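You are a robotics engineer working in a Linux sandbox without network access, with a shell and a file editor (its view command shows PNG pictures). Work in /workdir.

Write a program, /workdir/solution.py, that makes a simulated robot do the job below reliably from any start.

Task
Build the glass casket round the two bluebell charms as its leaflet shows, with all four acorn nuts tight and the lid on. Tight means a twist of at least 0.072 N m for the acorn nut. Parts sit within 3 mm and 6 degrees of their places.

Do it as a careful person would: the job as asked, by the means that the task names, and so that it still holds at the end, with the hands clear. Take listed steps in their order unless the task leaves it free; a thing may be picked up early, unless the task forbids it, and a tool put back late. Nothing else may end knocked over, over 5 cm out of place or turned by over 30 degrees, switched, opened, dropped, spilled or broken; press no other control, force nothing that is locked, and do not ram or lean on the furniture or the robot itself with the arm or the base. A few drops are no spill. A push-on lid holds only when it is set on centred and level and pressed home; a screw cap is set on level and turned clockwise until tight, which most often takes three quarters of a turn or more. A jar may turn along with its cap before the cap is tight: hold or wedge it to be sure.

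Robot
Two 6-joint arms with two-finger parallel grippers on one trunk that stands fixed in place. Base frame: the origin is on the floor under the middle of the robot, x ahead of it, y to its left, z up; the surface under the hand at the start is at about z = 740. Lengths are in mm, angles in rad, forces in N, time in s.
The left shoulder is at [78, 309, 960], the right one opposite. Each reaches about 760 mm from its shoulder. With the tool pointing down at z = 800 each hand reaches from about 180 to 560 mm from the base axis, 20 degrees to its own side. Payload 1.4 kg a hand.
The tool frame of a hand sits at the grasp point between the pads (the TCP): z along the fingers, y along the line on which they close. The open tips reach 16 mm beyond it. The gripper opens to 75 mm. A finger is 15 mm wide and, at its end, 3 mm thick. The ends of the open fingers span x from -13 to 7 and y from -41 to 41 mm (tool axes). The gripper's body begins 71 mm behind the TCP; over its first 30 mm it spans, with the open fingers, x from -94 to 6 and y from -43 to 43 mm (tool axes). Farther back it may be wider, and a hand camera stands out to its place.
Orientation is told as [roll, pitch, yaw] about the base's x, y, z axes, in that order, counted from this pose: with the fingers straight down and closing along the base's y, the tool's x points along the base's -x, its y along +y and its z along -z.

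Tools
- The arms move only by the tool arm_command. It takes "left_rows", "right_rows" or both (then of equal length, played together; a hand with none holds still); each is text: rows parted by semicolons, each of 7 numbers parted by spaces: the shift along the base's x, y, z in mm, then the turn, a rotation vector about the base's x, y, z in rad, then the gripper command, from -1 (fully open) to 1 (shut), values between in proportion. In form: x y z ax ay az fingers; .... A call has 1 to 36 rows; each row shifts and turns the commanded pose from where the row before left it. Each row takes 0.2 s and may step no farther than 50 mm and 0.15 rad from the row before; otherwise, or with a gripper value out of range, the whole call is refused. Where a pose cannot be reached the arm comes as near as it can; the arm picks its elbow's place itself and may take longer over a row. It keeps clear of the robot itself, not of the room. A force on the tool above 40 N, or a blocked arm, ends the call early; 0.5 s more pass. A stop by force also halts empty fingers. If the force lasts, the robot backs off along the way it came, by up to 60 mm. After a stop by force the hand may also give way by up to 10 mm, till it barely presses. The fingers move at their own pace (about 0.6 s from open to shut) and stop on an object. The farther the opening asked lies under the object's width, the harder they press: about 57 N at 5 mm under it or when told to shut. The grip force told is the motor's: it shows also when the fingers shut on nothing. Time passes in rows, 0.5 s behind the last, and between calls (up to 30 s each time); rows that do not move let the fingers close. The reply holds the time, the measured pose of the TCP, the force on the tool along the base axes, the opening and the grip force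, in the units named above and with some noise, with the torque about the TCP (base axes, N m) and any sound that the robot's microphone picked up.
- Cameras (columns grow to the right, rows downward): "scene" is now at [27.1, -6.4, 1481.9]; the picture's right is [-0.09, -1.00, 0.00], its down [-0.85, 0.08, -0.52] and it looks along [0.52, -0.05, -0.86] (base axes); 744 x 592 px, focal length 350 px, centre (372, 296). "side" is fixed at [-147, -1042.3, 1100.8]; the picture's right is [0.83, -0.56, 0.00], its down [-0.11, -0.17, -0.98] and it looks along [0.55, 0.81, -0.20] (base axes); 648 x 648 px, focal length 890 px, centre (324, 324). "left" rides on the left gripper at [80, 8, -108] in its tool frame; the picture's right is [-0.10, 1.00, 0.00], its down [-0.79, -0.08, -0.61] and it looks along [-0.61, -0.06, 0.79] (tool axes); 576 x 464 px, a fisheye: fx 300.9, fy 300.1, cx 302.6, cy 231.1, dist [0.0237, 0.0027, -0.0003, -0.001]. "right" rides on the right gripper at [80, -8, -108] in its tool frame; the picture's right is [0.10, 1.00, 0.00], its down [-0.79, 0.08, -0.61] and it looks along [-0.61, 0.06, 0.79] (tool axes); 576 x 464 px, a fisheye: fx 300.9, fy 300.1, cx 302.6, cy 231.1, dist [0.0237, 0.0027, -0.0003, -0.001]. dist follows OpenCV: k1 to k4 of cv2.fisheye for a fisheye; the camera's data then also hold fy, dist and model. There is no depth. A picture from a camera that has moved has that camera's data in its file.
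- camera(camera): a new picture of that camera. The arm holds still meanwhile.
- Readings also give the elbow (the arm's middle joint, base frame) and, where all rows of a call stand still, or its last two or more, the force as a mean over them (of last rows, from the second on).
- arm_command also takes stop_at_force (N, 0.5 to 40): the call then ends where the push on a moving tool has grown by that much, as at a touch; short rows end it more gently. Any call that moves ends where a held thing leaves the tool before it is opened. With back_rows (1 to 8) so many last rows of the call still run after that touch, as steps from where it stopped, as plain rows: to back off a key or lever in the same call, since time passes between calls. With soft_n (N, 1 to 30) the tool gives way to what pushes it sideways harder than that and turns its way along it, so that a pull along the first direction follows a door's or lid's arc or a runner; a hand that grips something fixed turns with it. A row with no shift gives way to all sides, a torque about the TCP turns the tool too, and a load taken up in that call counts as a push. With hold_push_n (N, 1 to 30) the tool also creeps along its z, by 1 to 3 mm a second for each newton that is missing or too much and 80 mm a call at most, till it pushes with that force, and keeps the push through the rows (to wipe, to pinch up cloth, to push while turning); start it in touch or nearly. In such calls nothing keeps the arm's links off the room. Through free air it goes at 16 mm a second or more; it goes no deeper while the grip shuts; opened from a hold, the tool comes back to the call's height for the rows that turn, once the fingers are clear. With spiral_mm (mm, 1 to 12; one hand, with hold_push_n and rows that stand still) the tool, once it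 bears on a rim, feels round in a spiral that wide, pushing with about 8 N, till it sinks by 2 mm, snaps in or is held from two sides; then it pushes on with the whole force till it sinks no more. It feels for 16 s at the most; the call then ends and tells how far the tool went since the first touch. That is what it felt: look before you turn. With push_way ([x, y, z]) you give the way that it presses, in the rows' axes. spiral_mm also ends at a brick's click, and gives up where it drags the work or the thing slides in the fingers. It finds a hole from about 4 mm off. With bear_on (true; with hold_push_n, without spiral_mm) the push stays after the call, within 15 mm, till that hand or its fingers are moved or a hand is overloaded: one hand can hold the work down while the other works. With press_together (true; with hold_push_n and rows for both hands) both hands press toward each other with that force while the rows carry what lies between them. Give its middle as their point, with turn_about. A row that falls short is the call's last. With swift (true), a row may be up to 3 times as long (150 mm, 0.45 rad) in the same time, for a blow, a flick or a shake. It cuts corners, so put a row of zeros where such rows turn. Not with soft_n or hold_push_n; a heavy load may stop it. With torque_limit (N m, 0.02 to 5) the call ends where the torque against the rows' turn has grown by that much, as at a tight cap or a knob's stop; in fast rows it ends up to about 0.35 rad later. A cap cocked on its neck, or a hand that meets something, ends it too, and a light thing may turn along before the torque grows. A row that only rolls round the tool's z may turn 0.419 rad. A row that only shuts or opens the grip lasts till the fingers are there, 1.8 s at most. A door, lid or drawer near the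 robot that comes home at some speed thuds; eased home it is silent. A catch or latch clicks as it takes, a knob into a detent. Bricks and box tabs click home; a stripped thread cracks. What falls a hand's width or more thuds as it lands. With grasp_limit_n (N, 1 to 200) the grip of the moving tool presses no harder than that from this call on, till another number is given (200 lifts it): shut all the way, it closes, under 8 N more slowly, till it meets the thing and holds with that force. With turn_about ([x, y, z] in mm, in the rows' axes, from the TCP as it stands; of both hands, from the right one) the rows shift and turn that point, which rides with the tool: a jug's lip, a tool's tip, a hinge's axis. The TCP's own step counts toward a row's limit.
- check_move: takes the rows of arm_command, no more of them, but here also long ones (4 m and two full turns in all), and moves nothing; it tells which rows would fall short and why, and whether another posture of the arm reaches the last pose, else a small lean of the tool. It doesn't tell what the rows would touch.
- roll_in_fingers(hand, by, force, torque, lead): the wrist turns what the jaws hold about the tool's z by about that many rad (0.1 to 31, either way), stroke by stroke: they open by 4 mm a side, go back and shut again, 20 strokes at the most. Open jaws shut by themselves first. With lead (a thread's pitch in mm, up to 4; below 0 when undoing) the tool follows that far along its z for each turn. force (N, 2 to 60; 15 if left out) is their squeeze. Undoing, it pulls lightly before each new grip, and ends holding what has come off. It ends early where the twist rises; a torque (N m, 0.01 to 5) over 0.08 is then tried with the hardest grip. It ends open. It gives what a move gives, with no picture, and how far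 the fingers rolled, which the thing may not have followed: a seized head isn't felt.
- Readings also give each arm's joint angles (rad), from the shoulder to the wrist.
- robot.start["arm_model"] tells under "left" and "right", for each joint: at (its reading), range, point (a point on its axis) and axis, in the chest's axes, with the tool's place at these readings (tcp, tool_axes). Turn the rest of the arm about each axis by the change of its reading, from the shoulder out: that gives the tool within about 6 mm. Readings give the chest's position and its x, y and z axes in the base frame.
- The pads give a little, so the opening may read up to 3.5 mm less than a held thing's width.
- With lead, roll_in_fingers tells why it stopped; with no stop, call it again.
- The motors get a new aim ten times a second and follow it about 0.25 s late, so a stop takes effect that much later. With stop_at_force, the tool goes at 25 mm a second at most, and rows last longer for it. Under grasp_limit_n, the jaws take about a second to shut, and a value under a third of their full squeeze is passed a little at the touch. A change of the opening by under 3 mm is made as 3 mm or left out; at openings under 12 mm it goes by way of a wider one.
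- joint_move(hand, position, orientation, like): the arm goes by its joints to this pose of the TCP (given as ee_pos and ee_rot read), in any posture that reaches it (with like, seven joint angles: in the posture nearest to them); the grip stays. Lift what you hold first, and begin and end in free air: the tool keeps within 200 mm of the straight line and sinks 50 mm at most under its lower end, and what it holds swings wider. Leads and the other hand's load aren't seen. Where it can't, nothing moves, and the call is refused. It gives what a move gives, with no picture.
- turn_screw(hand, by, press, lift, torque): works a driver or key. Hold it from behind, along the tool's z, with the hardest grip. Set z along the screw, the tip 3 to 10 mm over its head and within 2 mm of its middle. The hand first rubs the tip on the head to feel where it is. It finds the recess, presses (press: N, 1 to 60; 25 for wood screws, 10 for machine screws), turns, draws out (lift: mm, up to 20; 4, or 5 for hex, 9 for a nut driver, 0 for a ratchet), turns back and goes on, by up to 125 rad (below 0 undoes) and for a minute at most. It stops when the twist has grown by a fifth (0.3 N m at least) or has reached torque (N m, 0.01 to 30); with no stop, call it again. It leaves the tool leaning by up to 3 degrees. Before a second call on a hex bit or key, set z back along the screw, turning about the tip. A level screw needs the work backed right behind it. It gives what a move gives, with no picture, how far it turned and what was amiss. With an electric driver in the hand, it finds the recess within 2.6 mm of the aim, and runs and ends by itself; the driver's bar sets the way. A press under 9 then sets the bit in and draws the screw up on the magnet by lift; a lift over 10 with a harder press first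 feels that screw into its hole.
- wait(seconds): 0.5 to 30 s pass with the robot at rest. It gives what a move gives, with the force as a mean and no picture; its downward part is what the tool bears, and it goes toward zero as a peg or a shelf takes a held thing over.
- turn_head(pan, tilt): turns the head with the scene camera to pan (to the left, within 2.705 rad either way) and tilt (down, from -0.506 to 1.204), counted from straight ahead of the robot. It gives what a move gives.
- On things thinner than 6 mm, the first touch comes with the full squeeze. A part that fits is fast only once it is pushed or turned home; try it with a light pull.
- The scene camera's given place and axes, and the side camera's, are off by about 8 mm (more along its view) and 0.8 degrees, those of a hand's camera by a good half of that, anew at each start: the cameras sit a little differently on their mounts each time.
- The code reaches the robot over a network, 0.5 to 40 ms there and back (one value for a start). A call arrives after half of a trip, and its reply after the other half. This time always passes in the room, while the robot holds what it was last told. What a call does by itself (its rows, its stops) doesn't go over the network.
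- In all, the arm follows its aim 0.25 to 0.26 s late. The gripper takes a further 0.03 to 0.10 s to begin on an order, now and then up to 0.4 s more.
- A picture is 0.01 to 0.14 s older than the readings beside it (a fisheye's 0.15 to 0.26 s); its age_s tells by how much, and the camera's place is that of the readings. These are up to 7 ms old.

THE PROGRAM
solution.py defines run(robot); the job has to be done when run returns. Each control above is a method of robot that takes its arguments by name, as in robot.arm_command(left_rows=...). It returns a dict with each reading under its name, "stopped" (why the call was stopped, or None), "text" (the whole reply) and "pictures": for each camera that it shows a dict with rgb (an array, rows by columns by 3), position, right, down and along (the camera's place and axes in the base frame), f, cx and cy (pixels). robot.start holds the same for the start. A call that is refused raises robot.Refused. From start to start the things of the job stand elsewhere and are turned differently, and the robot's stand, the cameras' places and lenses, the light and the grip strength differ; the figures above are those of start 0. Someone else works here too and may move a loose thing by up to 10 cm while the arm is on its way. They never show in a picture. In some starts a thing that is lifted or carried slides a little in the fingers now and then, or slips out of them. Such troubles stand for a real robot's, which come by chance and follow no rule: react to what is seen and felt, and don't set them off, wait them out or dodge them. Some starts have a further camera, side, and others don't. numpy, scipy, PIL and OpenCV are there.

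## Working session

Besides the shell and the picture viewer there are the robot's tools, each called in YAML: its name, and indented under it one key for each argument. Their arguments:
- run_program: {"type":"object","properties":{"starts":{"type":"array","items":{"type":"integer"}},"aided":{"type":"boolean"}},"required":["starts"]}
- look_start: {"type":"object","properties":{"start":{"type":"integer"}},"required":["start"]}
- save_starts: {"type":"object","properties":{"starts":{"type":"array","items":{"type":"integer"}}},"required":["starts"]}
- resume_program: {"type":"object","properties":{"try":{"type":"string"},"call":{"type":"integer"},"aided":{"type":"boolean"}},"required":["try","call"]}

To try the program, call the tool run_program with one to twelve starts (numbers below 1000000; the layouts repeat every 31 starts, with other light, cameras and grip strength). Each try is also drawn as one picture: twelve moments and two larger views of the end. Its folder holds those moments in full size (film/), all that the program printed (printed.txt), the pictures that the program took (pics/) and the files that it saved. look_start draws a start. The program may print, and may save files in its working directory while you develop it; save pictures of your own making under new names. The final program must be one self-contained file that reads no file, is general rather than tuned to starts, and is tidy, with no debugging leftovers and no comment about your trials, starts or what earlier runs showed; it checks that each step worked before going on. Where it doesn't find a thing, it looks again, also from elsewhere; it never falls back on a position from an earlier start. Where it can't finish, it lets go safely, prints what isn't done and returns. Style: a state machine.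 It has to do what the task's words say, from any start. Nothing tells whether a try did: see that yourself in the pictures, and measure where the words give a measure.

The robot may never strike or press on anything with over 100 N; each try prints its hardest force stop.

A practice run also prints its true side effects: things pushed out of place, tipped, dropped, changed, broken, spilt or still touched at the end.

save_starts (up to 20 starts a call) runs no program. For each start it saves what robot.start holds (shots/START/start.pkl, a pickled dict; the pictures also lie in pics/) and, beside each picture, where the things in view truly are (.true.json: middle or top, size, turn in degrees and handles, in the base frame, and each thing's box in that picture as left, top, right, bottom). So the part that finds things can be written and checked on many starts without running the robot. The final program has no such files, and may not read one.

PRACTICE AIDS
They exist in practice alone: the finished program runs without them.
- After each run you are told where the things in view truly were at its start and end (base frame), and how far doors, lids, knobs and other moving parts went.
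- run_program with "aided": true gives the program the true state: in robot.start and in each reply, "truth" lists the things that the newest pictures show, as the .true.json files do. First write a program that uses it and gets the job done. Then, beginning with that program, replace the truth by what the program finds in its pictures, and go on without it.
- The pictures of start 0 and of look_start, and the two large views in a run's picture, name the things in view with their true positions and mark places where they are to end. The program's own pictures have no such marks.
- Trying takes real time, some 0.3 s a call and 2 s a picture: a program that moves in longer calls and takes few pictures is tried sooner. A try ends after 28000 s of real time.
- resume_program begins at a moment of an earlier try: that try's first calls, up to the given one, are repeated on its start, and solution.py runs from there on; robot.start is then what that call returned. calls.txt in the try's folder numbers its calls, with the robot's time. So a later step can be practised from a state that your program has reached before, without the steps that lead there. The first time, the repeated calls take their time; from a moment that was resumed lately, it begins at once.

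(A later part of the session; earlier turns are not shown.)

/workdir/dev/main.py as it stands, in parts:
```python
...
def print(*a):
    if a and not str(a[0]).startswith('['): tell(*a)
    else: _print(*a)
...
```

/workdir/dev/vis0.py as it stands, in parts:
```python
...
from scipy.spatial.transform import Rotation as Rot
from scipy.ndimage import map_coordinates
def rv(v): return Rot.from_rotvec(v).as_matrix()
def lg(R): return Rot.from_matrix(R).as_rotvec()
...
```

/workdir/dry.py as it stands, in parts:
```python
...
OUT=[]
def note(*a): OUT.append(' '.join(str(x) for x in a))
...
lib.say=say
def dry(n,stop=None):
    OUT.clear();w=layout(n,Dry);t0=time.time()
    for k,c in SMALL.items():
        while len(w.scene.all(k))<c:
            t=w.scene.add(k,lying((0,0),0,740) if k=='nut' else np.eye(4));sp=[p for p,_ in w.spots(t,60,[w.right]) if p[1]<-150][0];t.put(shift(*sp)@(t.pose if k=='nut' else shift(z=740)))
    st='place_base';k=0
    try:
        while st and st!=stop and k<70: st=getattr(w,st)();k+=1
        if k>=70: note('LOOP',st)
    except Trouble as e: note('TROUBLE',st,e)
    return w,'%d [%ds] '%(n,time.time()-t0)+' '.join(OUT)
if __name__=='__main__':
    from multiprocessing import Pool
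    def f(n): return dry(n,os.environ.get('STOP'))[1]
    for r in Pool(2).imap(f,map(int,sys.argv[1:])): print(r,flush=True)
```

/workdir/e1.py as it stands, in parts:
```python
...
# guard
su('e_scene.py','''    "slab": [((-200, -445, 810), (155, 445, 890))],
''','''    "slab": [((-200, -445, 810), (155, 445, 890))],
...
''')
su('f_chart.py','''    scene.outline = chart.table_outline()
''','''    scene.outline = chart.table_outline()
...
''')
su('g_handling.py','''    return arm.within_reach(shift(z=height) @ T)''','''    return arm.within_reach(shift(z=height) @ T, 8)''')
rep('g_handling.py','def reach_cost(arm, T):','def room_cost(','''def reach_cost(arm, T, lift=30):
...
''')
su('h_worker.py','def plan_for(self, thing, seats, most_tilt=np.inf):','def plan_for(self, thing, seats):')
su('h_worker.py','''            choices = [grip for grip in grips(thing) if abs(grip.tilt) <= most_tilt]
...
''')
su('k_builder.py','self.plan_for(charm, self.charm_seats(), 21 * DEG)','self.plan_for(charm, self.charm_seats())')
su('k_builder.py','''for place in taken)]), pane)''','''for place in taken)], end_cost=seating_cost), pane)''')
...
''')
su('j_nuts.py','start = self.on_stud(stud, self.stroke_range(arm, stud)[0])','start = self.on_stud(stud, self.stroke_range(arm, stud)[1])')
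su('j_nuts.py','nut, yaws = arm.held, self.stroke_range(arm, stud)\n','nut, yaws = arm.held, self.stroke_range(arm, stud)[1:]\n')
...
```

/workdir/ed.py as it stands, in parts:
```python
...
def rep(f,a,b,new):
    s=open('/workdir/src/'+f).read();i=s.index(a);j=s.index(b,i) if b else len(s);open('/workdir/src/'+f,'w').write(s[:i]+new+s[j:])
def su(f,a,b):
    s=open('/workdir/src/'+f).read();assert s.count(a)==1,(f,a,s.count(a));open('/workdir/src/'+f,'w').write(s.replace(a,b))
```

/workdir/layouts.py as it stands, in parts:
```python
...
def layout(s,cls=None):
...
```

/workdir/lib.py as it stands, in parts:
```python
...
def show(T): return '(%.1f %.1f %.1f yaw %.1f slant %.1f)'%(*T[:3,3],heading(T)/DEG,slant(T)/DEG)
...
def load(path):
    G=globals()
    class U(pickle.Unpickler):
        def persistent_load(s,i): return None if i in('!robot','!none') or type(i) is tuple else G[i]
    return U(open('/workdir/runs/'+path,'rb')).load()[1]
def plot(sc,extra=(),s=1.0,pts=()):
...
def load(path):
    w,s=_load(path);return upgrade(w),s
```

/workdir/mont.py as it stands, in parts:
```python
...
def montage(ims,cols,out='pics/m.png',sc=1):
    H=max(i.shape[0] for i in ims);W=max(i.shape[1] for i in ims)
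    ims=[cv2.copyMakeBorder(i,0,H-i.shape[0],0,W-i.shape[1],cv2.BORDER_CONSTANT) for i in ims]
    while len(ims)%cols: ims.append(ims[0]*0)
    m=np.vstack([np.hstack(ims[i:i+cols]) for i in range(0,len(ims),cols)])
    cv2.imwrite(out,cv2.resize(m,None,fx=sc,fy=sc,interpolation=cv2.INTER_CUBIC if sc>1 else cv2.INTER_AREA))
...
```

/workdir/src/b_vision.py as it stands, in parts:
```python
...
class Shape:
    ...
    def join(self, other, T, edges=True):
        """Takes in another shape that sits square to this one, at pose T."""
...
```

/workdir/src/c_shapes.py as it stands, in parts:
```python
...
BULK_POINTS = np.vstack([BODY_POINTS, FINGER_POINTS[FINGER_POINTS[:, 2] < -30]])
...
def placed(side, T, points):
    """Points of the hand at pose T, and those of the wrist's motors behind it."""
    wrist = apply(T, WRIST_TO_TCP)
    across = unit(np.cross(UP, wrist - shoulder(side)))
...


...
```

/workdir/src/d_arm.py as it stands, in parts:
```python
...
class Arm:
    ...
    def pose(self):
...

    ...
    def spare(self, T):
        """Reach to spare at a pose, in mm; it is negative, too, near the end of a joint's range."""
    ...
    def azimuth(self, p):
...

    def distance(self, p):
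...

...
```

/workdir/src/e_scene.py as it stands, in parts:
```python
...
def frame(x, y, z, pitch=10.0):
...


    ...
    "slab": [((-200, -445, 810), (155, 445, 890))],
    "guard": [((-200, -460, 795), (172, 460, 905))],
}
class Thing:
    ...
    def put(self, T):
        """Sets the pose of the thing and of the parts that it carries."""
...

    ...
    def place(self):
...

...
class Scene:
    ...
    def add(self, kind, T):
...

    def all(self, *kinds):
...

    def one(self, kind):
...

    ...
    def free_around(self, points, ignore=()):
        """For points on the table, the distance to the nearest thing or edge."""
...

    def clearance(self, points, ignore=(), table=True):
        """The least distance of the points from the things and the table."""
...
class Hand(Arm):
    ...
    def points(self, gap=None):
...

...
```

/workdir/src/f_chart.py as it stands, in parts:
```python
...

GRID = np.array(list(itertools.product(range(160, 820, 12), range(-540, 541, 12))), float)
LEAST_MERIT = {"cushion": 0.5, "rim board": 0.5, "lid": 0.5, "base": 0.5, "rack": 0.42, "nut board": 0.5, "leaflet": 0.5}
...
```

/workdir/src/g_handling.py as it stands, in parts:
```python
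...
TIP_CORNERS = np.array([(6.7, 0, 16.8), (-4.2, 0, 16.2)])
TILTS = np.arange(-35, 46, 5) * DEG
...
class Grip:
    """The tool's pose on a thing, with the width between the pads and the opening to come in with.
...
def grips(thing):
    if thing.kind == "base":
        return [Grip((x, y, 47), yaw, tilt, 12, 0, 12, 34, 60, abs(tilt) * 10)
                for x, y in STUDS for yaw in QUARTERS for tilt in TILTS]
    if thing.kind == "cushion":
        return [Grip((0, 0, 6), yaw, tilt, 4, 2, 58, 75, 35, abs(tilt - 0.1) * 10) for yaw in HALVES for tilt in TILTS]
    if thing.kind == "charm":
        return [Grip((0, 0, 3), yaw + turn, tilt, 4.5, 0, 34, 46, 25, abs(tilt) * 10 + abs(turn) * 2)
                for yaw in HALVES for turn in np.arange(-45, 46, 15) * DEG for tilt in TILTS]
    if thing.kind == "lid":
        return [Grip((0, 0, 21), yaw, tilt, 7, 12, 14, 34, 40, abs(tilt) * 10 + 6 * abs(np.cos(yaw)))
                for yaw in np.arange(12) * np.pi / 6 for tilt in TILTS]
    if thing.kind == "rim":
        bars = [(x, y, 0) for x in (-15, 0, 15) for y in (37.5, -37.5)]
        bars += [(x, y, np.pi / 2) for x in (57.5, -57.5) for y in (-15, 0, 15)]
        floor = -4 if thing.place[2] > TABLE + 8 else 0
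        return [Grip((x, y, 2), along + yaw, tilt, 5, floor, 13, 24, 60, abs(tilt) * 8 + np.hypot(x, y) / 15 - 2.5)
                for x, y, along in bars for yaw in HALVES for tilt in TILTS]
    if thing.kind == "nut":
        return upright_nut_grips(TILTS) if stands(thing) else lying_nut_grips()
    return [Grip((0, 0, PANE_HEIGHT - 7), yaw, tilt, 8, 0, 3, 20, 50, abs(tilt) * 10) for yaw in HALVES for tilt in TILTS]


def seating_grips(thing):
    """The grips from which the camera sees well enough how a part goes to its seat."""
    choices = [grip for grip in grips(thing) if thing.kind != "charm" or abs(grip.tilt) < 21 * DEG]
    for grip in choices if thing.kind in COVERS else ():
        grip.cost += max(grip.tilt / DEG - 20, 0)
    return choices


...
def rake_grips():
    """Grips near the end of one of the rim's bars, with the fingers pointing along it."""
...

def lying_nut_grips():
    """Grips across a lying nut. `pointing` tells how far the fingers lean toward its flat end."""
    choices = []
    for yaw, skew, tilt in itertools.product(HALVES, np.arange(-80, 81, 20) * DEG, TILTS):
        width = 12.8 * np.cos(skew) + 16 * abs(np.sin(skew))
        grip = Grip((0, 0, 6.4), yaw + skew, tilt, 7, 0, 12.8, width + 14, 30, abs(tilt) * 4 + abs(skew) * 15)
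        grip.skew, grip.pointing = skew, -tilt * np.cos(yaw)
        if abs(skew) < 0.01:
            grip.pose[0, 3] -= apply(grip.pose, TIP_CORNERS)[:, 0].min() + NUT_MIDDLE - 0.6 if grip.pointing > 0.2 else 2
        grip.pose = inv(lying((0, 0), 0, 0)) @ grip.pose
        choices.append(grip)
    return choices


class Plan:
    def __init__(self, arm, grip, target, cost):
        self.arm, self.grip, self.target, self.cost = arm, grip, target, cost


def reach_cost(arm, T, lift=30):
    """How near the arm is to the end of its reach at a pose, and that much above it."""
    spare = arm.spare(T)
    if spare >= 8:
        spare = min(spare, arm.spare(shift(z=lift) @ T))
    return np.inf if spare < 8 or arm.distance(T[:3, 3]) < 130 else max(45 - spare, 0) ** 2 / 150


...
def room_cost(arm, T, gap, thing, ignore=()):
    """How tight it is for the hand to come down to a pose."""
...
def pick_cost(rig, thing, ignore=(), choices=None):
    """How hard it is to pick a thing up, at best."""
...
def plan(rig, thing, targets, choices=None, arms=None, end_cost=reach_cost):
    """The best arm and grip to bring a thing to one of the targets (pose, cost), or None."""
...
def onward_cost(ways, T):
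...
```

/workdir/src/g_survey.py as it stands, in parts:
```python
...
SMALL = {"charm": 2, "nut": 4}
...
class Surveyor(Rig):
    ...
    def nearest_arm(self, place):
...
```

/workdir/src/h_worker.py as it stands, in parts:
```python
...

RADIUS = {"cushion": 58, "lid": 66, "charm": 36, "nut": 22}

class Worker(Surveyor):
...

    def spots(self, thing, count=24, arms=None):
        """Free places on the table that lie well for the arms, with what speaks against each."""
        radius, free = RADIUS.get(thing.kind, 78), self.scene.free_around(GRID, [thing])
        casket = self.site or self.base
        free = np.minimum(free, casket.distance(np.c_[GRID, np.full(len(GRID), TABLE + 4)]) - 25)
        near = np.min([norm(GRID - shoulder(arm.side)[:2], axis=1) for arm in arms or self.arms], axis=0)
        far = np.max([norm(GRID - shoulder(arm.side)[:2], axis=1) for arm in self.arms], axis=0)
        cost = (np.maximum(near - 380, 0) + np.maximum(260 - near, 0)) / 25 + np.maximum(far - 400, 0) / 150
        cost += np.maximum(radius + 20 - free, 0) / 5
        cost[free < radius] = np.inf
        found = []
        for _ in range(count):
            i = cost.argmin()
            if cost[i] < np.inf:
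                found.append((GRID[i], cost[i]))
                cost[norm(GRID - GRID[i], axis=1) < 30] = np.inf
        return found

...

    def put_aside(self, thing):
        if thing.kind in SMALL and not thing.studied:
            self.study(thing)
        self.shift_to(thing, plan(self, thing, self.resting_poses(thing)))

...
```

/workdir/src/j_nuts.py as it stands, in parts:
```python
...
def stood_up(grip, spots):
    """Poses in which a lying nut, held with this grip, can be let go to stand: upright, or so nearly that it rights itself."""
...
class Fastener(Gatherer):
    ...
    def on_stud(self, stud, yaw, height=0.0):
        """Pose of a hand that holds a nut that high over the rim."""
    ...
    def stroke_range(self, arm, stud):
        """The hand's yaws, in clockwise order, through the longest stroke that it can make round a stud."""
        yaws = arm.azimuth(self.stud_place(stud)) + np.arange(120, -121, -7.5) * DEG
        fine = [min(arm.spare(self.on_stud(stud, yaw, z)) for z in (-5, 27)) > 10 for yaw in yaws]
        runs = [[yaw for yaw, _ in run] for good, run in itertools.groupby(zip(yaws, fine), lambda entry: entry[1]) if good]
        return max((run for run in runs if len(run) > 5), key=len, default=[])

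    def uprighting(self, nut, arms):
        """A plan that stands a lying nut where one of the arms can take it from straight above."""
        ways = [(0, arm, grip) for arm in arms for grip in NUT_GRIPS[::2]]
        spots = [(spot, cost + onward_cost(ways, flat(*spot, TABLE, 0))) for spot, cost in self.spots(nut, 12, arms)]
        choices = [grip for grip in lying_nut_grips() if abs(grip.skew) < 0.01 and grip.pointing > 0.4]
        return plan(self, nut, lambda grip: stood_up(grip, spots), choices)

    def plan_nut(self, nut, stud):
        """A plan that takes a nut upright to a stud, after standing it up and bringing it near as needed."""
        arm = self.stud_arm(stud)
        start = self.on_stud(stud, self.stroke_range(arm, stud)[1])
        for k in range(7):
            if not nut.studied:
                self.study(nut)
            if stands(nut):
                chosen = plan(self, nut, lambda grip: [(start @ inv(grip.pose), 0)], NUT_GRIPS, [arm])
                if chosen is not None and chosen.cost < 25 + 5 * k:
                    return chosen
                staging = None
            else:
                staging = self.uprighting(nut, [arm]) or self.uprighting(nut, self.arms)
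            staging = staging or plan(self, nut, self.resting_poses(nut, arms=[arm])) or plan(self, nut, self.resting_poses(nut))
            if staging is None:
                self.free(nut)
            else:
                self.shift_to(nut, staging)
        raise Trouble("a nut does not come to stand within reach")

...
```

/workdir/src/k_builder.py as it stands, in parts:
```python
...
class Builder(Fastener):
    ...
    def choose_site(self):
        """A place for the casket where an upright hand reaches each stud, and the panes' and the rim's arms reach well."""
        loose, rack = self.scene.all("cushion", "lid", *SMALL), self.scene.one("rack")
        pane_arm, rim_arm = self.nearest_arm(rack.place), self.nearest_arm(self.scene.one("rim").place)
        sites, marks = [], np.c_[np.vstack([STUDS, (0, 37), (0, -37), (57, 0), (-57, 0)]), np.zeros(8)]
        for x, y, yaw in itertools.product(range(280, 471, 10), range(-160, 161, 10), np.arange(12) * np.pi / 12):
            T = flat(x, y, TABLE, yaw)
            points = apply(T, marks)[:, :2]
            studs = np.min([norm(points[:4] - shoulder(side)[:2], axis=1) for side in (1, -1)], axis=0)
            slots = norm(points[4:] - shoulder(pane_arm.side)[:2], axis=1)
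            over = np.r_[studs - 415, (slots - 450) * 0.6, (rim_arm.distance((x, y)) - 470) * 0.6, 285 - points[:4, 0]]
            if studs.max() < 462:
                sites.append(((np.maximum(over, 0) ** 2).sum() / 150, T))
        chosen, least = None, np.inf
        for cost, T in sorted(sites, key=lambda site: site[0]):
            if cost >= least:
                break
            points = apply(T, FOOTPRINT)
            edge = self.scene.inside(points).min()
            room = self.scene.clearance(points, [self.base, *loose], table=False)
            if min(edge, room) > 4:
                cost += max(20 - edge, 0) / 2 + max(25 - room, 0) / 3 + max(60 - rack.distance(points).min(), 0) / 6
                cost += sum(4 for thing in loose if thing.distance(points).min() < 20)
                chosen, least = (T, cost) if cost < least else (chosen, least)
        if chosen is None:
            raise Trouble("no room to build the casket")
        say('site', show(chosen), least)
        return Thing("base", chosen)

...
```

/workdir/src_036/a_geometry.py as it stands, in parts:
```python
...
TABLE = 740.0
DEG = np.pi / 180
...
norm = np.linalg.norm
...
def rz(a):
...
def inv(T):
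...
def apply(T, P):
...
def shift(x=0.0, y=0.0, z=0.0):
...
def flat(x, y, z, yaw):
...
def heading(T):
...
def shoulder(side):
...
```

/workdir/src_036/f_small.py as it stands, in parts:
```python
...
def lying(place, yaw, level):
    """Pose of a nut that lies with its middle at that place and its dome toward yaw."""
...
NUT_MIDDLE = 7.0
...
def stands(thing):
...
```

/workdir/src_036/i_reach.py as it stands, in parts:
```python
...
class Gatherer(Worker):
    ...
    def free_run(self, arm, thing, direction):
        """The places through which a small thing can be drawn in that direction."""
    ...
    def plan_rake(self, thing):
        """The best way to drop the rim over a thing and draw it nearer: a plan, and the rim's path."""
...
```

```bash
cd /workdir && export OMP_NUM_THREADS=1 && cat > t7.py <<'EOF'
from dry import *
for p,kind in (('036_start68/ck_0416_gather_nuts.pkl','nut'),('036_start69/ck_0264_fit_charms.pkl','charm')):
    w,s=load(p);t=max(w.scene.all(kind),key=lambda t:t.place[0]);rim=w.scene.one('rim');arm=w.nearest_arm(t.middle)
    print(p,show(t.pose),arm.name,arm.distance(t.middle),'rim',show(rim.pose),'errors',arm.errors[:6]/DEG, 'pick',pick_cost(w,t))
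    for g in rake_grips():
        T=rim.pose@g.pose
        for a in w.arms:
            c=reach_cost(a,T)
            if c<np.inf: print('  ',a.name,g.pose[:2,3].round(),round(g.tilt/DEG),round(c,1),room_cost(a,T,g.opening,rim,w.scene.all('rim board')))
    print([ (k,len(w.free_run(arm,t,arm.azimuth(t.middle)+np.pi+k*8*DEG))) for k in range(-7,8)])
    print(w.plan_rake(t)[0])
EOF
python3 t7.py
```

```text
036_start68/ck_0416_gather_nuts.pkl (713.7 -71.4 746.4 yaw -41.9 slant 90.0) right 695.9535509637873 rim (582.8 23.8 757.0 yaw 91.8 slant 0.0) errors [ 2.57 -0.17  0.61 -1.29  2.46 -1.28] pick inf
   right [-48.  38.] 35 6.3 0.0
   right [-49.  38.] 39 3.8 0.0
   right [-50.  38.] 43 2.1 0.0
   right [-51.  38.] 47 0.9 0.0
   right [-52.  38.] 51 0.2 0.0
   right [-52.  38.] 55 0.0 2.1483573682104344
   left [48. 38.] 35 0.4 0.0
   left [49. 38.] 39 0.0 0.0
   left [50. 38.] 43 0.0 0.0
   left [51. 38.] 47 0.0 0.0
   left [52. 38.] 51 0.0 0.0
   left [52. 38.] 55 0.0 0.3003827167483739
   left [58. 28.] 35 0.0 5.76367058008753
   left [58. 29.] 39 0.0 inf
   left [58. 30.] 43 0.0 inf
   right [58. 30.] 43 5.0 inf
   left [58. 30.] 47 0.0 inf
   right [58. 30.] 47 1.4 inf
   left [58. 31.] 51 0.0 inf
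   right [58. 31.] 51 0.0 inf
   left [58. 32.] 55 0.0 inf
   right [58. 32.] 55 0.0 inf
   left [-58.  28.] 35 6.2 2.4004790918480383
   right [-58.  28.] 35 0.0 2.4004790918480383
   left [-58.  29.] 39 1.8 inf
   right [-58.  29.] 39 0.0 inf
   left [-58.  30.] 43 0.1 inf
   right [-58.  30.] 43 0.0 inf
   left [-58.  30.] 47 0.0 inf
   right [-58.  30.] 47 0.0 inf
   left [-58.  31.] 51 0.0 inf
   right [-58.  31.] 51 0.0 inf
   left [-58.  32.] 55 0.0 inf
   right [-58.  32.] 55 0.0 inf
[(-7, 12), (-6, 11), (-5, 10), (-4, 11), (-3, 18), (-2, 9), (-1, 8), (0, 9), (1, 9), (2, 10), (3, 11), (4, 12), (5, 21), (6, 21), (7, 21)]
<lib.Plan object at 0x7f70d6f87650>
036_start69/ck_0264_fit_charms.pkl (665.1 -111.8 739.8 yaw -70.1 slant 0.0) right 633.6906098791746 rim (576.5 -8.6 757.0 yaw 89.7 slant 0.0) errors [-0.49 -0.79  2.19  0.8  -0.96 -1.43] pick inf
   right [-48.  38.] 35 1.1 0.0
   right [-49.  38.] 39 0.3 0.0
   right [-50.  38.] 43 0.0 0.0
   right [-51.  38.] 47 0.0 0.0
   right [-52.  38.] 51 0.0 0.0
   right [-52.  38.] 55 0.0 0.3003827167483739
   left [48. 38.] 35 1.9 0.0
   left [49. 38.] 39 0.7 0.0
   left [50. 38.] 43 0.1 0.0
   left [51. 38.] 47 0.0 0.0
   left [52. 38.] 51 0.0 0.0
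   left [52. 38.] 55 0.0 0.3003827167483739
   left [58. 28.] 35 0.0 1.7009340419777976
   right [58. 28.] 35 7.9 1.7009340419777976
   left [58. 29.] 39 0.0 inf
   right [58. 29.] 39 3.1 inf
   left [58. 30.] 43 0.0 inf
   right [58. 30.] 43 0.5 inf
   left [58. 30.] 47 0.0 6.914824084622448
   right [58. 30.] 47 0.0 6.914824084622448
   left [58. 31.] 51 0.0 inf
   right [58. 31.] 51 0.0 inf
   left [58. 32.] 55 0.0 inf
   right [58. 32.] 55 0.0 inf
   right [-58.  28.] 35 0.0 0.7322570007717732
   left [-58.  29.] 39 5.9 9.496956287146608
   right [-58.  29.] 39 0.0 9.496956287146608
   left [-58.  30.] 43 1.8 9.264336066563171
   right [-58.  30.] 43 0.0 9.264336066563171
   left [-58.  30.] 47 0.1 5.986544822873309
   right [-58.  30.] 47 0.0 5.986544822873309
   left [-58.  31.] 51 0.0 inf
   right [-58.  31.] 51 0.0 inf
   left [-58.  32.] 55 0.0 inf
   right [-58.  32.] 55 0.0 inf
[(-7, 1), (-6, 1), (-5, 1), (-4, 1), (-3, 1), (-2, 1), (-1, 1), (0, 1), (1, 1), (2, 1), (3, 1), (4, 1), (5, 1), (6, 2), (7, 2)]
None
```

```bash
cd /workdir && export OMP_NUM_THREADS=1 && grep -n "^\[416\]" runs/036_start68/detail.txt | head -12 | cut -c1-200; grep -n "BAIL" -A12 src/c_shapes.py | sed -n 1,40p; cat > t7.py <<'EOF'
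from dry import *
ims=[]
def crop(a,txt):
    a=a[40:800,0:1200].copy();cv2.putText(a,txt,(10,30),0,1,(0,0,0),2);return a
for n in (14,20,22,1):
    w,o=dry(n);print(o);ims.append(crop(plot(w.scene,[w.site] if w.site else []),str(n)))
montage(ims,2,sc=.75)
EOF
python3 t7.py
```

```text
213:[416] sight left base True (-0.34 1.14 -0.17 | 0.00 0.00 0.77) 16 16
214:[416]    inspect short pane 0.4 140 (0.38 1.02 -0.01 | -0.02 0.44 0.17)
215:[416] CHECKPOINT 0416_fit_panes
216:[416] STATE fit_panes 805 714.3
217:[416] CHECKPOINT 0416_return_rack
218:[416] STATE return_rack 805 714.3
219:[416] CHECKPOINT 0416_gather_nuts
220:[416] STATE gather_nuts 805 714.3
221:[416] gather_nuts: the nut cannot be raked
222:[416] CHECKPOINT 0416_recover
223:[416] STATE recover 820 714.3
224:[416] CHECKPOINT 0416_gather_nuts
10:RECESS, RECESS_FLOOR, BAIL = 26.2, 10.0, np.array([30.3, 0, 4.5])
11-LEAFLET_LEAN = 0.6
12-NUT_PROFILE = ((0, 5.6), (0.6, 6.2), (7.8, 6.2), (10.2, 5.3), (12.5, 4.5), (14.8, 3.05), (17.1, 0.3))
13-
14-
15-def base_shape(upright_edges=(0, 1, 2, 5, 6, 7, 10, 11)):
16-    shape = Shape()
17-    shape.box((-64.75, -44.8, 7.8), (64.75, 44.8, FLOOR))
18-    for z in (7.8, FLOOR):
19-        shape.rectangle(64.75, 44.8, z, (20, 14))
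20-    o, s, d = 6, 1.9, 2.6
21-    section = np.array([(o, o), (-o, o), (-o, s), (-d, s), (-d, -s), (-o, -s),
22-                        (-o, -o), (-s, -o), (-s, -d), (s, -d), (s, -o), (o, -o)])
--
89:    shape.circle((BAIL[0], 0, BAIL[2]), 4.9, 12, 2.3)
90:    shape.rod((19, 0, BAIL[2]), (25, 0, BAIL[2]), 2, 4)
91-    shape.box((-12, -12, 0), (16.5, 12, 7.5))
92-    return shape
93-
94-
95-def add_pane(shape, half, y=0.0, z=0.0, covered=0.0):
96-    top, frame = z + PANE_HEIGHT, 3.3
97-    for s in (1, -1):
98-        face = y + 1.5 * s
99-        shape.line((-half, face, top), (half, face, top), 12, 3)
100-        shape.line((-half, face, top - frame), (half, face, top - frame), 12, 4)
101-        for end in (half, -half, half - frame, frame - half):
102-            shape.line((end, face, z + covered), (end, face, top), 7, 4)
14 [22s] site (380.0 50.0 740.0 yaw  12 cushion:r t5 c2 >(388 -336) base:l t-10 c2 >(380 50) cushion:r t10 c5 | charm:r t0 c3 | charm:l t5 c4 | TROUBLE fit_panes no rack plan
20 [1s] site (410.0 140.0 740.0 yaw 36 TROUBLE place_base no way to move the cushion
22 [1s] site (340.0 -50.0 740.0 yaw 19 lid:r t0 c7 >(436 -432) TROUBLE place_base no way to move the cushion
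1 [7s] site (370.0 100.0 740.0 yaw 14 cushion:l t5 c3 >(388 264) nut:l t0 c1 >(345 336) base:l t0 c0 >(370 100) cushion:l t5 c4 | charm:l t0 c3 | TROUBLE fit_charms no rake
```

View /workdir/pics/m.png

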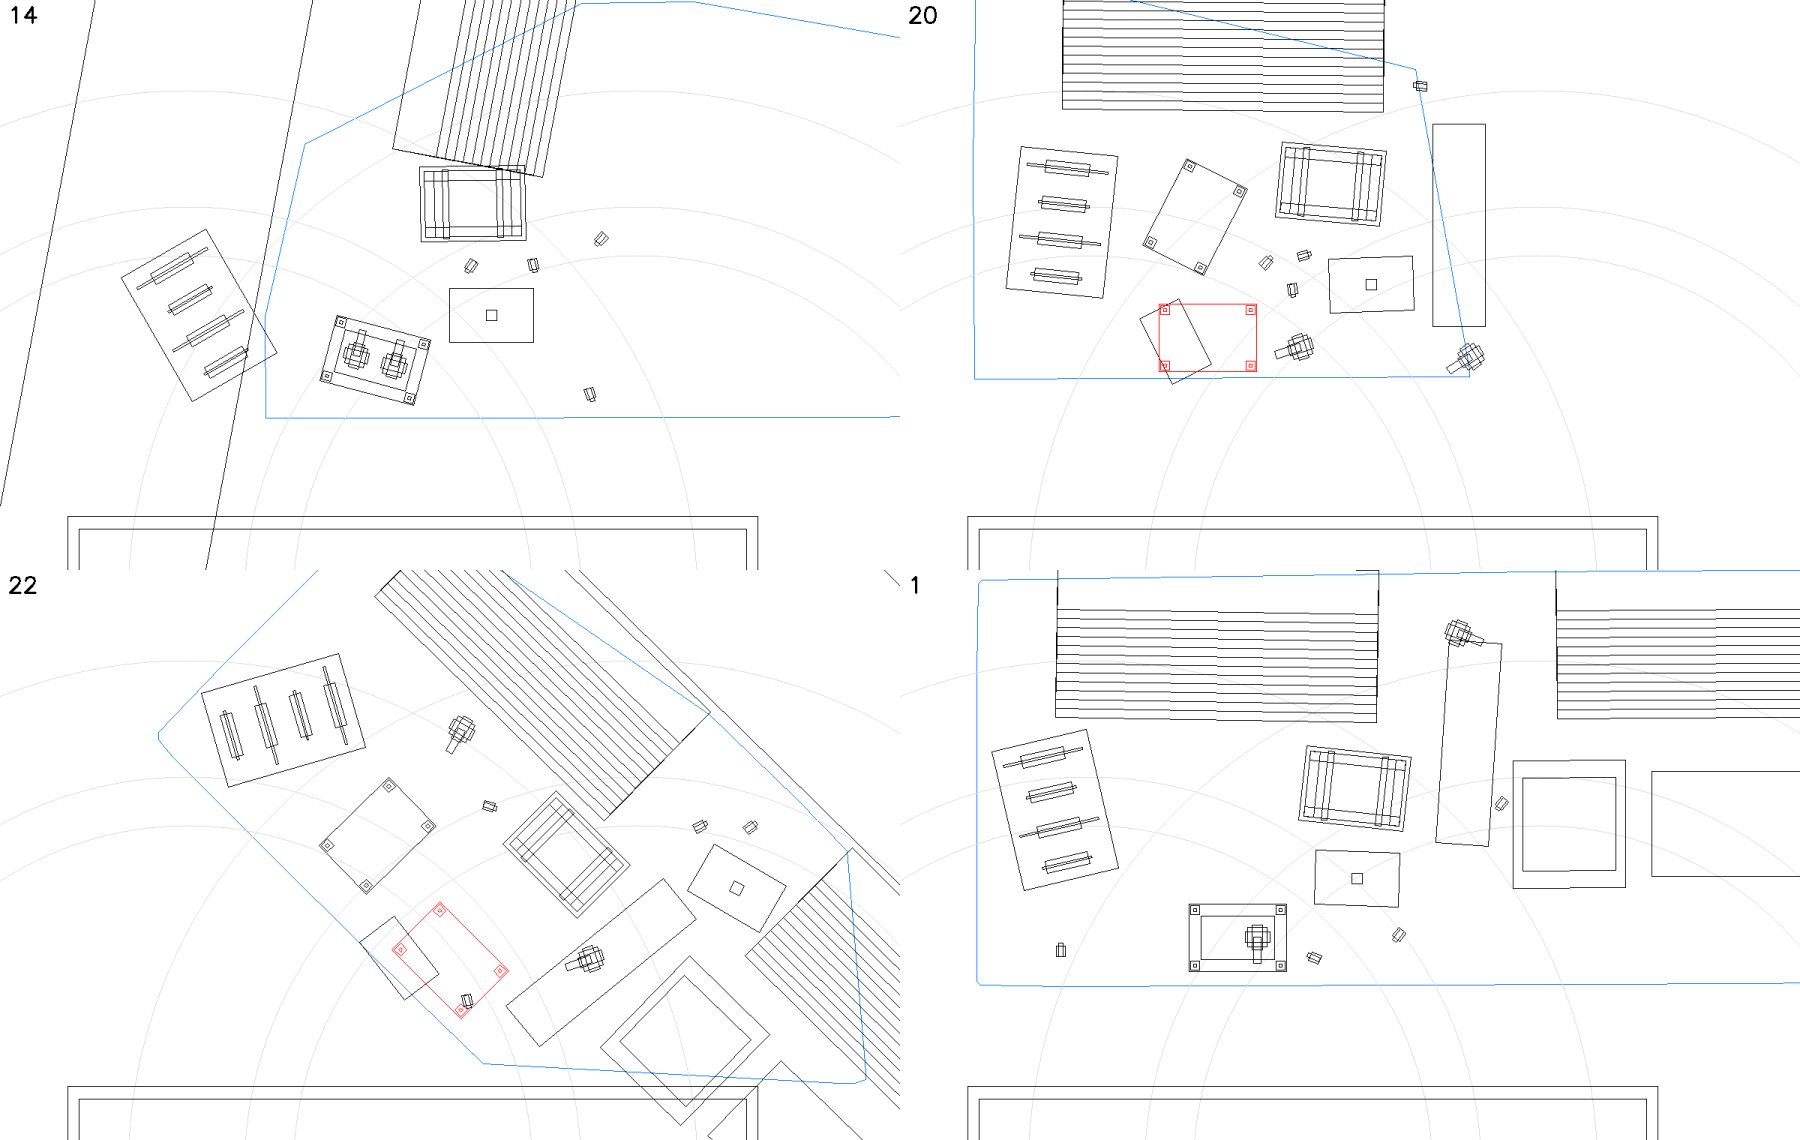

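```bash
cd /workdir && export OMP_NUM_THREADS=1 && cat > e2.py <<'EOF'
from ed import *
su('e_scene.py','(172, 460, 905)','(172, 460, 900)')
su('g_handling.py','''        return [Grip((0, 0, 3), yaw + turn, tilt, 4.5, 0, 34, 46, 25, abs(tilt) * 10 + abs(turn) * 2)
                for yaw in HALVES for turn in np.arange(-45, 46, 15) * DEG for tilt in TILTS]
''','''        across = [Grip((0, 0, 3), yaw + turn, tilt, 4.5, 0, 34, 46, 25, abs(tilt) * 10 + abs(turn) * 2)
                  for yaw in HALVES for turn in np.arange(-45, 46, 15) * DEG for tilt in TILTS]
        # From the disc's far side to the tip of the bail.
        along = [Grip(rz(turn) @ (15 * np.cos(turn) - 6, -15 * np.sin(turn), 3), yaw + turn + np.pi / 2, tilt, 4.5, 0, 34, 66, 25,
                      abs(tilt) * 10 + 8 + abs(turn) * 15) for yaw in HALVES for turn in np.arange(-15, 16, 5) * DEG for tilt in TILTS]
        return across + along
''')
su('g_handling.py','''if thing.kind != "charm" or abs(grip.tilt) < 21 * DEG]''','''if thing.kind != "charm" or abs(grip.tilt) < 21 * DEG and grip.opening < 50]''')
rep('g_handling.py','def lying_nut_grips():','class Plan:','''def lying_nut_grip(yaw, skew, tilt, aside=0.0):
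    """A grip across a lying nut. `pointing` tells how far the fingers lean toward its flat end."""
    width = 12.8 * np.cos(skew) + 16 * abs(np.sin(skew))
    grip = Grip(rz(yaw + skew) @ (aside, 0, 6.4), yaw + skew, tilt, 7, 0, 12.8, width + 14, 30, abs(tilt) * 4 + abs(skew) * 15 + abs(aside))
    grip.pointing = -tilt * np.cos(yaw) * (skew == aside == 0)
    if skew == aside == 0:
        grip.pose[0, 3] -= apply(grip.pose, TIP_CORNERS)[:, 0].min() + NUT_MIDDLE - 0.6 if grip.pointing > 0.2 else 2
    grip.pose = inv(lying((0, 0), 0, 0)) @ grip.pose
    return grip


LYING_NUT_GRIPS = [lying_nut_grip(*way) for way in itertools.product(HALVES, np.arange(-80, 81, 20) * DEG, TILTS)]
LYING_NUT_GRIPS += [lying_nut_grip(*way) for way in itertools.product(HALVES, np.arange(-80, 91, 10) * DEG, TILTS[1::3], (-3, 3))]
UPRIGHTING_GRIPS = [grip for grip in LYING_NUT_GRIPS if grip.pointing > 0.4]


''')
su('g_handling.py','if stands(thing) else lying_nut_grips()','if stands(thing) else LYING_NUT_GRIPS')
su('j_nuts.py','''        choices = [grip for grip in lying_nut_grips() if abs(grip.skew) < 0.01 and grip.pointing > 0.4]
        return plan(self, nut, lambda grip: stood_up(grip, spots), choices)
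''','''        return plan(self, nut, lambda grip: stood_up(grip, spots), UPRIGHTING_GRIPS)

    def laying_ready(self, nut):
        """A plan that lays a lying nut down so that it can be stood up next."""
        ways = [(grip.cost + 4 * (grip.tilt > 0), arm, grip) for arm in self.arms for grip in UPRIGHTING_GRIPS if -0.55 < grip.tilt < 0 or grip.tilt > 0.75]
        poses = self.resting_poses(nut, ways)[:120]
        return plan(self, nut, [(T, cost + pick_cost(self, Thing("nut", T), [nut], [grip for _, _, grip in ways[:len(ways) // 2]])) for T, cost in poses])
''')
su('j_nuts.py','''        spots = [(spot, cost + onward_cost(ways, flat(*spot, TABLE, 0))) for spot, cost in self.spots(nut, 12, arms)]
''','''        spots = [(T[:2, 3], cost + onward_cost(ways, T)) for T, cost in self.spots(nut, 12, arms)]
''')
su('j_nuts.py','''                staging = self.uprighting(nut, [arm]) or self.uprighting(nut, self.arms)
''','''                staging = self.uprighting(nut, [arm]) or self.uprighting(nut, self.arms) or self.laying_ready(nut)
''')
su('j_nuts.py','''        fine = [min(arm.spare(self.on_stud(stud, yaw, z)) for z in (-5, 27)) > 10 for yaw in yaws]
''','''        fine = [min(arm.spare(self.on_stud(stud, yaw, z)) for z in (-5, 27)) > 10
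                and self.scene.clearance(placed(arm.side, self.on_stud(stud, yaw), BULK_POINTS), [arm.held]) > 1 for yaw in yaws]
''')
rep('h_worker.py','    def spots(','    def put_aside(','''    def spots(self, thing, count=24, arms=None, yaw=0.0):
        """Poses at free places on the table that lie well for the arms, with what speaks against each."""
        casket = self.site or self.base
        free = np.minimum(self.scene.free_around(GRID, [thing]), casket.distance(np.c_[GRID, np.full(len(GRID), TABLE + 4)]) - 25)
        if thing.kind in SMALL:
            free -= RADIUS[thing.kind]
        else:
            outline = apply(flat(0, 0, 0, yaw), frame(*thing.solids[:, 1, :2].max(0), 0, 16))[:, :2]
            cells = (GRID[:, None] + outline - GRID[0]) / GRID_PITCH
            chart = free.reshape(-1, int(np.ptp(GRID[:, 1]) / GRID_PITCH) + 1)
            free = np.minimum(free, map_coordinates(chart, cells.T, order=1).min(0) - 4)
        near = np.min([norm(GRID - shoulder(arm.side)[:2], axis=1) for arm in arms or self.arms], axis=0)
        far = np.max([norm(GRID - shoulder(arm.side)[:2], axis=1) for arm in self.arms], axis=0)
        cost = (np.maximum(near - 380, 0) + np.maximum(260 - near, 0)) / 25 + np.maximum(far - 400, 0) / 150
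        cost += np.maximum(20 - free, 0) / 5
        cost[free < 0] = np.inf
        found = []
        for _ in range(count):
            i = cost.argmin()
            if cost[i] < np.inf:
                found.append((flat(*GRID[i], TABLE, yaw), cost[i]))
                cost[norm(GRID - GRID[i], axis=1) < 30] = np.inf
        return found

    def resting_poses(self, thing, ways=None, arms=None):
        """Other poses on the table, with their costs; with `ways`, those from which one of these leads on."""
        yaws = np.arange(12) * np.pi / 6
        if thing.kind not in SMALL:
            poses = [(T @ pose(rz(turn)), cost) for yaw in yaws[:6] + heading(self.scene.one("rim board").pose)
                     for T, cost in self.spots(thing, 16, arms, yaw) for turn in HALVES]
        elif thing.kind == "nut" and not stands(thing):
            poses = [(lying(T[:2, 3], yaw, TABLE), cost) for T, cost in self.spots(thing, arms=arms) for yaw in yaws]
        else:
            poses = [(T @ pose(rz(yaw)), cost) for T, cost in self.spots(thing, arms=arms) for yaw in yaws]
        poses = [(T, cost + (0 if ways is None else onward_cost(ways, T)) + 10 * (norm(T[:3, 3] - thing.place) < 25)) for T, cost in poses]
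        return sorted((entry for entry in poses if entry[1] < np.inf), key=lambda entry: entry[1])

''')
su('h_worker.py','RADIUS = {"cushion": 58, "lid": 66, "charm": 36, "nut": 22}','RADIUS = {"charm": 36, "nut": 22}')
su('f_chart.py','GRID = np.array(list(itertools.product(range(160, 820, 12), range(-540, 541, 12))), float)','GRID_PITCH = 12\nGRID = np.array(list(itertools.product(range(160, 820, GRID_PITCH), range(-540, 541, GRID_PITCH))), float)')
su('k_builder.py','285 - points[:4, 0]]','(290 - points[:4, 0]) * 1.5]')
EOF
python3 e2.py; head -22 src/a_geometry.py; grep -n "def hand_pose" -A8 src/a_geometry.py
```

```text
"""Builds the glass casket: cushion, charms, panes, rim, acorn nuts, lid.

Lengths are in mm, angles in rad. A pose is a 4 x 4 matrix in the base frame.
"""
import copy
import itertools

import cv2
import numpy as np
from scipy.spatial import cKDTree

TABLE = 740.0
DEG = np.pi / 180
DOWN = np.diag([-1.0, 1.0, -1.0])
UP = np.array([0.0, 0.0, 1.0])
norm = np.linalg.norm


class Trouble(Exception):
    """A step did not work out; the state machine decides what to try next."""


120:def hand_pose(p, yaw, tilt=0.0, lean=0.0):
121-    """Tool pose; tilt swings the fingers away from the camera, lean to the side."""
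122-    return pose(rz(yaw) @ ry(-tilt) @ rx(lean) @ DOWN, p)
123-
124-
125-# ---------------------------------------------------------------- arm kinematics
126-
127-JOINT_LOW = np.array([-2.583, -1.535, 0.035, -1.535, 0.035, -2.059])
128-JOINT_HIGH = np.array([3.019, 2.059, 3.054, 1.535, 3.106, 2.059])
```

```bash
cd /workdir && export OMP_NUM_THREADS=1 && cat > e3.py <<'EOF'
from ed import *
su('a_geometry.py','from scipy.spatial import cKDTree','from scipy.ndimage import map_coordinates\nfrom scipy.spatial import cKDTree')
su('g_handling.py','def reach_cost(arm, T, lift=30):','def reach_cost(arm, T, lift=15):')
rep('j_nuts.py','        ways = [(grip.cost + 4 * (grip.tilt > 0)','    def plan_nut(','''        choices = [grip for grip in UPRIGHTING_GRIPS if -0.55 < grip.tilt < 0 or grip.tilt > 0.75]
        poses = self.resting_poses(nut, [(0, arm, grip) for arm in self.arms for grip in choices])[:120]
        return plan(self, nut, [(T, cost + pick_cost(self, Thing("nut", T), [nut], choices)) for T, cost in poses])

''')
s=open('dry.py').read()
s=s[:s.index('def dry(n')]+'''def dry(n,stop=None):
    OUT.clear();t0=time.time();st='place_base'
    if type(n) is str:
        w,st=load(n);w.__class__=Dry;w.robot=None
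    else:
        w=layout(n,Dry)
        for k,c in SMALL.items():
            while len(w.scene.all(k))<c:
                t=w.scene.add(k,lying((0,0),0,740) if k=='nut' else np.eye(4));sp=[p[:2,3] for p,_ in w.spots(t,60,[w.right]) if p[1,3]<-150][0];t.put(shift(*sp)@(t.pose if k=='nut' else shift(z=740)))
    k=0
    try:
        while st and st!=stop and k<70: st=getattr(w,st)();k+=1
        if k>=70: note('LOOP',st)
    except Trouble as e: note('TROUBLE',st,e)
    return w,'%s [%ds] '%(n,time.time()-t0)+' '.join(OUT)
if __name__=='__main__':
    from multiprocessing import Pool
    def f(n): return dry(int(n) if n.isdigit() else n,os.environ.get('STOP'))[1]
    for r in Pool(2).imap(f,sys.argv[1:]): print(r,flush=True)
'''
open('dry.py','w').write(s)
EOF
python3 e3.py; time python3 dry.py 036_start68/ck_0416_gather_nuts.pkl 036_start69/ck_0264_fit_charms.pkl 4 5 29 19 25 22 2 17
```

```text
036_start68/ck_0416_gather_nuts.pkl [19s] TROUBLE gather_nuts no rake
036_start69/ck_0264_fit_charms.pkl [13s] charm:r t45 c22 >(364 168) charm:l t0 c5 | longP:l t0 c0 | shortP:l t0 c0 | shortP:l t5 c1 | longP:l t14 c3 | nut:r t29 c20 >(382 140) rim:r t20 c15 | nut:l t45 c7 up >(340 192) nut:l t0 c0 n32| nut:l t45 c7 up >(340 144) nut:l t0 c0 n32| nut:r t45 c7 up >(340 -216) nut:r t0 c0 n32| nut:l t29 c4 >(333 144) nut:l t-35 c6 up >(340 -216) nut:r t0 c0 n32| Sl 12 Sr 9 Sr 12 Sl 9 lid:r t0 c0
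4 [18s] site (410.0 0.0 740.0 yaw 9 45 cushion:r t14 c4 >(412 -420) nut:r t10 c2 >(393 -276) base:l t25 c4 >(410 0) cushion:r t5 c4 | charm:r t5 c4 | charm:r t20 c7 | longP:l t0 c0 | shortP:l t0 c0 | shortP:l t20 c3 | RACK c3 [-40.   0.   0.] longP:l t14 c3 | RACK c0 [40.  0.  0.] RAKE nut c43 rim:r t25 c17 | nut:r t-35 c7 up >(400 -324) nut:r t0 c0 n31| nut:r t-25 c9 up >(400 -276) nut:r t0 c0 n31| nut:l t-35 c6 up >(400 132) nut:l t0 c0 n31| nut:r t45 c14 >(393 -276) nut:r t-25 c8 up >(400 132) nut:l t0 c0 n31| Sl 11 Sr 10 Sr 11 Sl 10 lid:r t10 c1
5 [37s] site (340.0 -70.0 740.0 yaw 24 lid:r t0 c4 >(280 -204) nut:r t0 c2 >(412 -391) nut:r t0 c2 >(357 -492) base:r t0 c0 >(340 -70) cushion:l t5 c4 | charm:r t0 c3 | charm:r t-35 c34 >(436 60) charm:l t0 c4 | RACK c32 [-70. -45. -24.] shortP:l t14 c3 | longP:l t-14 c3 | longP:r t40 c6 | RACK c10 [-50.  30.   0.] shortP:l t20 c8 | RACK c9 [96. 12. 24.] nut:r t45 c16 >(393 51) rim:r t0 c0 | nut:r t0 c4 >(436 -149) nut:r t45 c10 up >(436 -156) nut:r t0 c0 n31| nut:r t-25 c10 up >(412 -384) nut:r t0 c3 n33| nut:r t0 c4 >(436 -149) nut:r t45 c9 up >(412 -384) nut:r t0 c0 n33| nut:r t0 c4 >(436 -149) nut:r t45 c9 up >(412 -384) nut:r t0 c0 n31| Sl 17 Sr 9 Sr 16 Sr 20 lid:r t0 c0
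29 [19s] site (350.0 110.0 740.0 yaw 10 cushion:l t5 c1 >(328 264) nut:r t5 c1 >(307 -174) base:l t0 c0 >(350 110) cushion:l t5 c4 | charm:r t0 c4 | RAKE charm c2 charm:r t35 c12 >(316 240) charm:l t0 c3 | longP:l t0 c0 | shortP:l t0 c0 | shortP:l t0 c0 | longP:l t0 c0 | rim:r t10 c2 | nut:l t-14 c4 >(309 228) nut:l t-35 c6 up >(316 228) nut:l t0 c0 n33| nut:l t0 c3 >(322 231) nut:l t-25 c9 up >(316 228) nut:l t0 c0 n33| nut:r t-35 c6 up >(352 228) nut:l t0 c0 n33| nut:r t-14 c3 >(307 -174) nut:r t-35 c6 up >(352 228) nut:l t0 c0 n31| Sl 18 Sr 18 Sl 24 Sl 21 lid:l t5 c0
19 [30s] site (330.0 -10.0 740.0 yaw 4 lid:r t0 c2 >(328 -456) base:l t0 c0 >(330 -10) cushion:l t5 c4 | charm:r t0 c3 | RAKE charm c7 charm:r t35 c10 >(316 144) charm:l t0 c3 | longP:l t0 c0 | longP:l t0 c0 | shortP:l t0 c0 | shortP:l t5 c0 | nut:r t29 c30 >(297 132) nut:r t25 c16 >(367 138) rim:r t0 c0 | nut:l t-29 c6 up >(304 132) nut:l t0 c0 n31| nut:r t-35 c6 up >(304 -144) nut:r t0 c0 n33| nut:l t40 c18 up >(304 132) nut:l t0 c0 n33| nut:l t-29 c7 up >(412 -132) nut:r t0 c0 n33| Sr 11 Sl 13 Sl 12 Sr 12 lid:r t0 c0
25 [32s] site (370.0 10.0 740.0 yaw  10 cushion:l t5 c1 >(364 180) nut:r t0 c1 >(400 -211) base:l t10 c1 >(370 10) cushion:l t5 c4 | charm:r t0 c3 | RAKE charm c10 charm:r t40 c19 >(364 156) charm:l t0 c3 | longP:l t0 c0 | shortP:l t0 c0 | shortP:l t5 c10 | RACK c6 [-80.   0.   0.] longP:l t5 c0 | RACK c0 [80.  0.  0.] nut:r t0 c26 >(345 -264) rim:r t0 c0 | nut:r t-25 c9 up >(352 -264) nut:r t0 c0 n31| nut:r t-25 c8 up >(352 -204) nut:r t0 c0 n33| nut:r t-25 c12 up >(352 144) nut:l t0 c0 n31| nut:r t10 c4 >(345 -204) nut:r t-35 c6 up >(352 144) nut:l t0 c0 n33| Sr 10 Sl 13 Sl 10 Sr 12 lid:r t5 c0
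22 [24s] site (340.0 -50.0 740.0 yaw 22 lid:r t0 c4 >(400 -156) cushion:r t5 c3 >(436 -420) nut:r t0 c2 >(232 -113) base:l t0 c0 >(340 -50) cushion:r t5 c4 | charm:r t0 c3 | charm:r t45 c15 >(412 -432) charm:r t0 c3 | shortP:l t35 c6 | longP:l t40 c7 | RACK c17 [-20.   0. -12.] longP:l t45 c10 | shortP:l t29 c15 | rim:r t0 c0 | nut:r t40 c10 up >(412 -444) nut:r t0 c0 n29| nut:r t10 c5 >(381 -423) nut:r t-25 c10 up >(388 -420) nut:r t0 c0 n33| nut:r t25 c6 >(420 65) nut:l t-35 c9 up >(472 -84) nut:r t0 c0 n31| nut:r t45 c9 up >(424 72) nut:l t0 c0 n31| Sl 16 Sr 10 Sr 21 Sr 18 lid:r t0 c0
2 [24s] site (340.0 80.0 740.0 yaw  10 cushion:l t5 c1 >(304 -60) nut:l t0 c2 >(388 353) base:l t0 c0 >(340 80) cushion:l t5 c4 | charm:r t0 c3 | RAKE charm c4 charm:r t40 c12 >(316 -48) charm:l t0 c3 | longP:l t0 c0 | longP:l t0 c0 | shortP:l t0 c0 | shortP:l t0 c0 | rim:r t0 c1 | nut:l t-35 c7 up >(388 360) nut:l t0 c0 n33| nut:l t-35 c7 up >(388 360) nut:l t0 c0 n33| nut:r t-29 c7 up >(304 -36) nut:l t0 c0 n33| nut:r t-35 c6 up >(304 -36) nut:l t0 c0 n31| Sl 22 Sr 18 Sl 25 Sl 23 lid:r t14 c2
17 [16s] site (370.0 10.0 740.0 yaw  6 cushion:r t5 c3 >(376 -216) base:l t10 c1 >(370 10) cushion:r t5 c4 | charm:r t29 c17 >(364 -216) charm:r t0 c3 | charm:r t45 c25 >(364 -216) charm:r t0 c3 | longP:l t0 c0 | shortP:l t0 c0 | shortP:l t10 c1 | longP:l t0 c9 | rim:r t0 c1 | nut:r t-35 c6 up >(352 -204) nut:r t0 c0 n31| nut:r t0 c2 >(345 -204) nut:r t-29 c7 up >(352 -204) nut:r t0 c0 n33| nut:r t45 c11 up >(352 180) nut:l t0 c0 n31| nut:r t-25 c9 up >(352 144) nut:l t0 c0 n33| Sr 10 Sl 13 Sl 10 Sr 12 lid:r t5 c0
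real	2m3.320s
user	3m53.864s
sys	0m0.750s
```

```bash
cd /workdir && export OMP_NUM_THREADS=1 && cat > t7.py <<'EOF'
from dry import *
w,s=load('036_start68/ck_0416_gather_nuts.pkl');nb=w.scene.one('nut board')
for t in w.scene.all('nut'):
    print(show(t.pose),t.middle,apply(inv(nb.pose),t.middle),pick_cost(w,t),t.studied,w.uprighting(t,w.arms),plan(w,t,w.resting_poses(t)))
print(show(nb.pose))
for t in pickle.load(open('runs/036_start68/truth0.pkl','rb')):
    if 'acorn' in t['name']: print(t['name'],t['centre'],t['yaw'],t.get('tilt'))
EOF
python3 t7.py
```

```text
(327.9 99.6 746.5 yaw 20.1 slant 90.0) [334.43 101.95 746.45] [-165.08  242.5     6.45] 0.0 True <lib.Plan object at 0x7f569c949220> <lib.Plan object at 0x7f569d27bad0>
(401.1 -166.5 746.5 yaw -6.5 slant 90.0) [ 408.06 -167.29  746.45] [-102.92  -29.63    6.45] inf True None None
(412.5 90.6 746.4 yaw 131.5 slant 90.0) [407.89  95.87 746.45] [-91.94 233.3    6.45] 2.5620715247599675 True <lib.Plan object at 0x7f569c93c150> <lib.Plan object at 0x7f56b0d4d400>
(713.7 -71.4 746.4 yaw -41.9 slant 90.0) [718.93 -76.04 746.45] [211.54  48.36   6.45] inf True None None
(509.6 -133.3 740.0 yaw 2.4 slant 0.0)
acorn nut [417.0, 88.0, 747.0] 129.0 90
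acorn nut [347.0, 96.0, 747.0] 19.0 90
acorn nut [408.0, -176.0, 755.0] -4.0 90
acorn nut [726.0, -98.0, 747.0] -55.0 90
acorn board [510.0, -145.0, 744.0] -90.0 0
```

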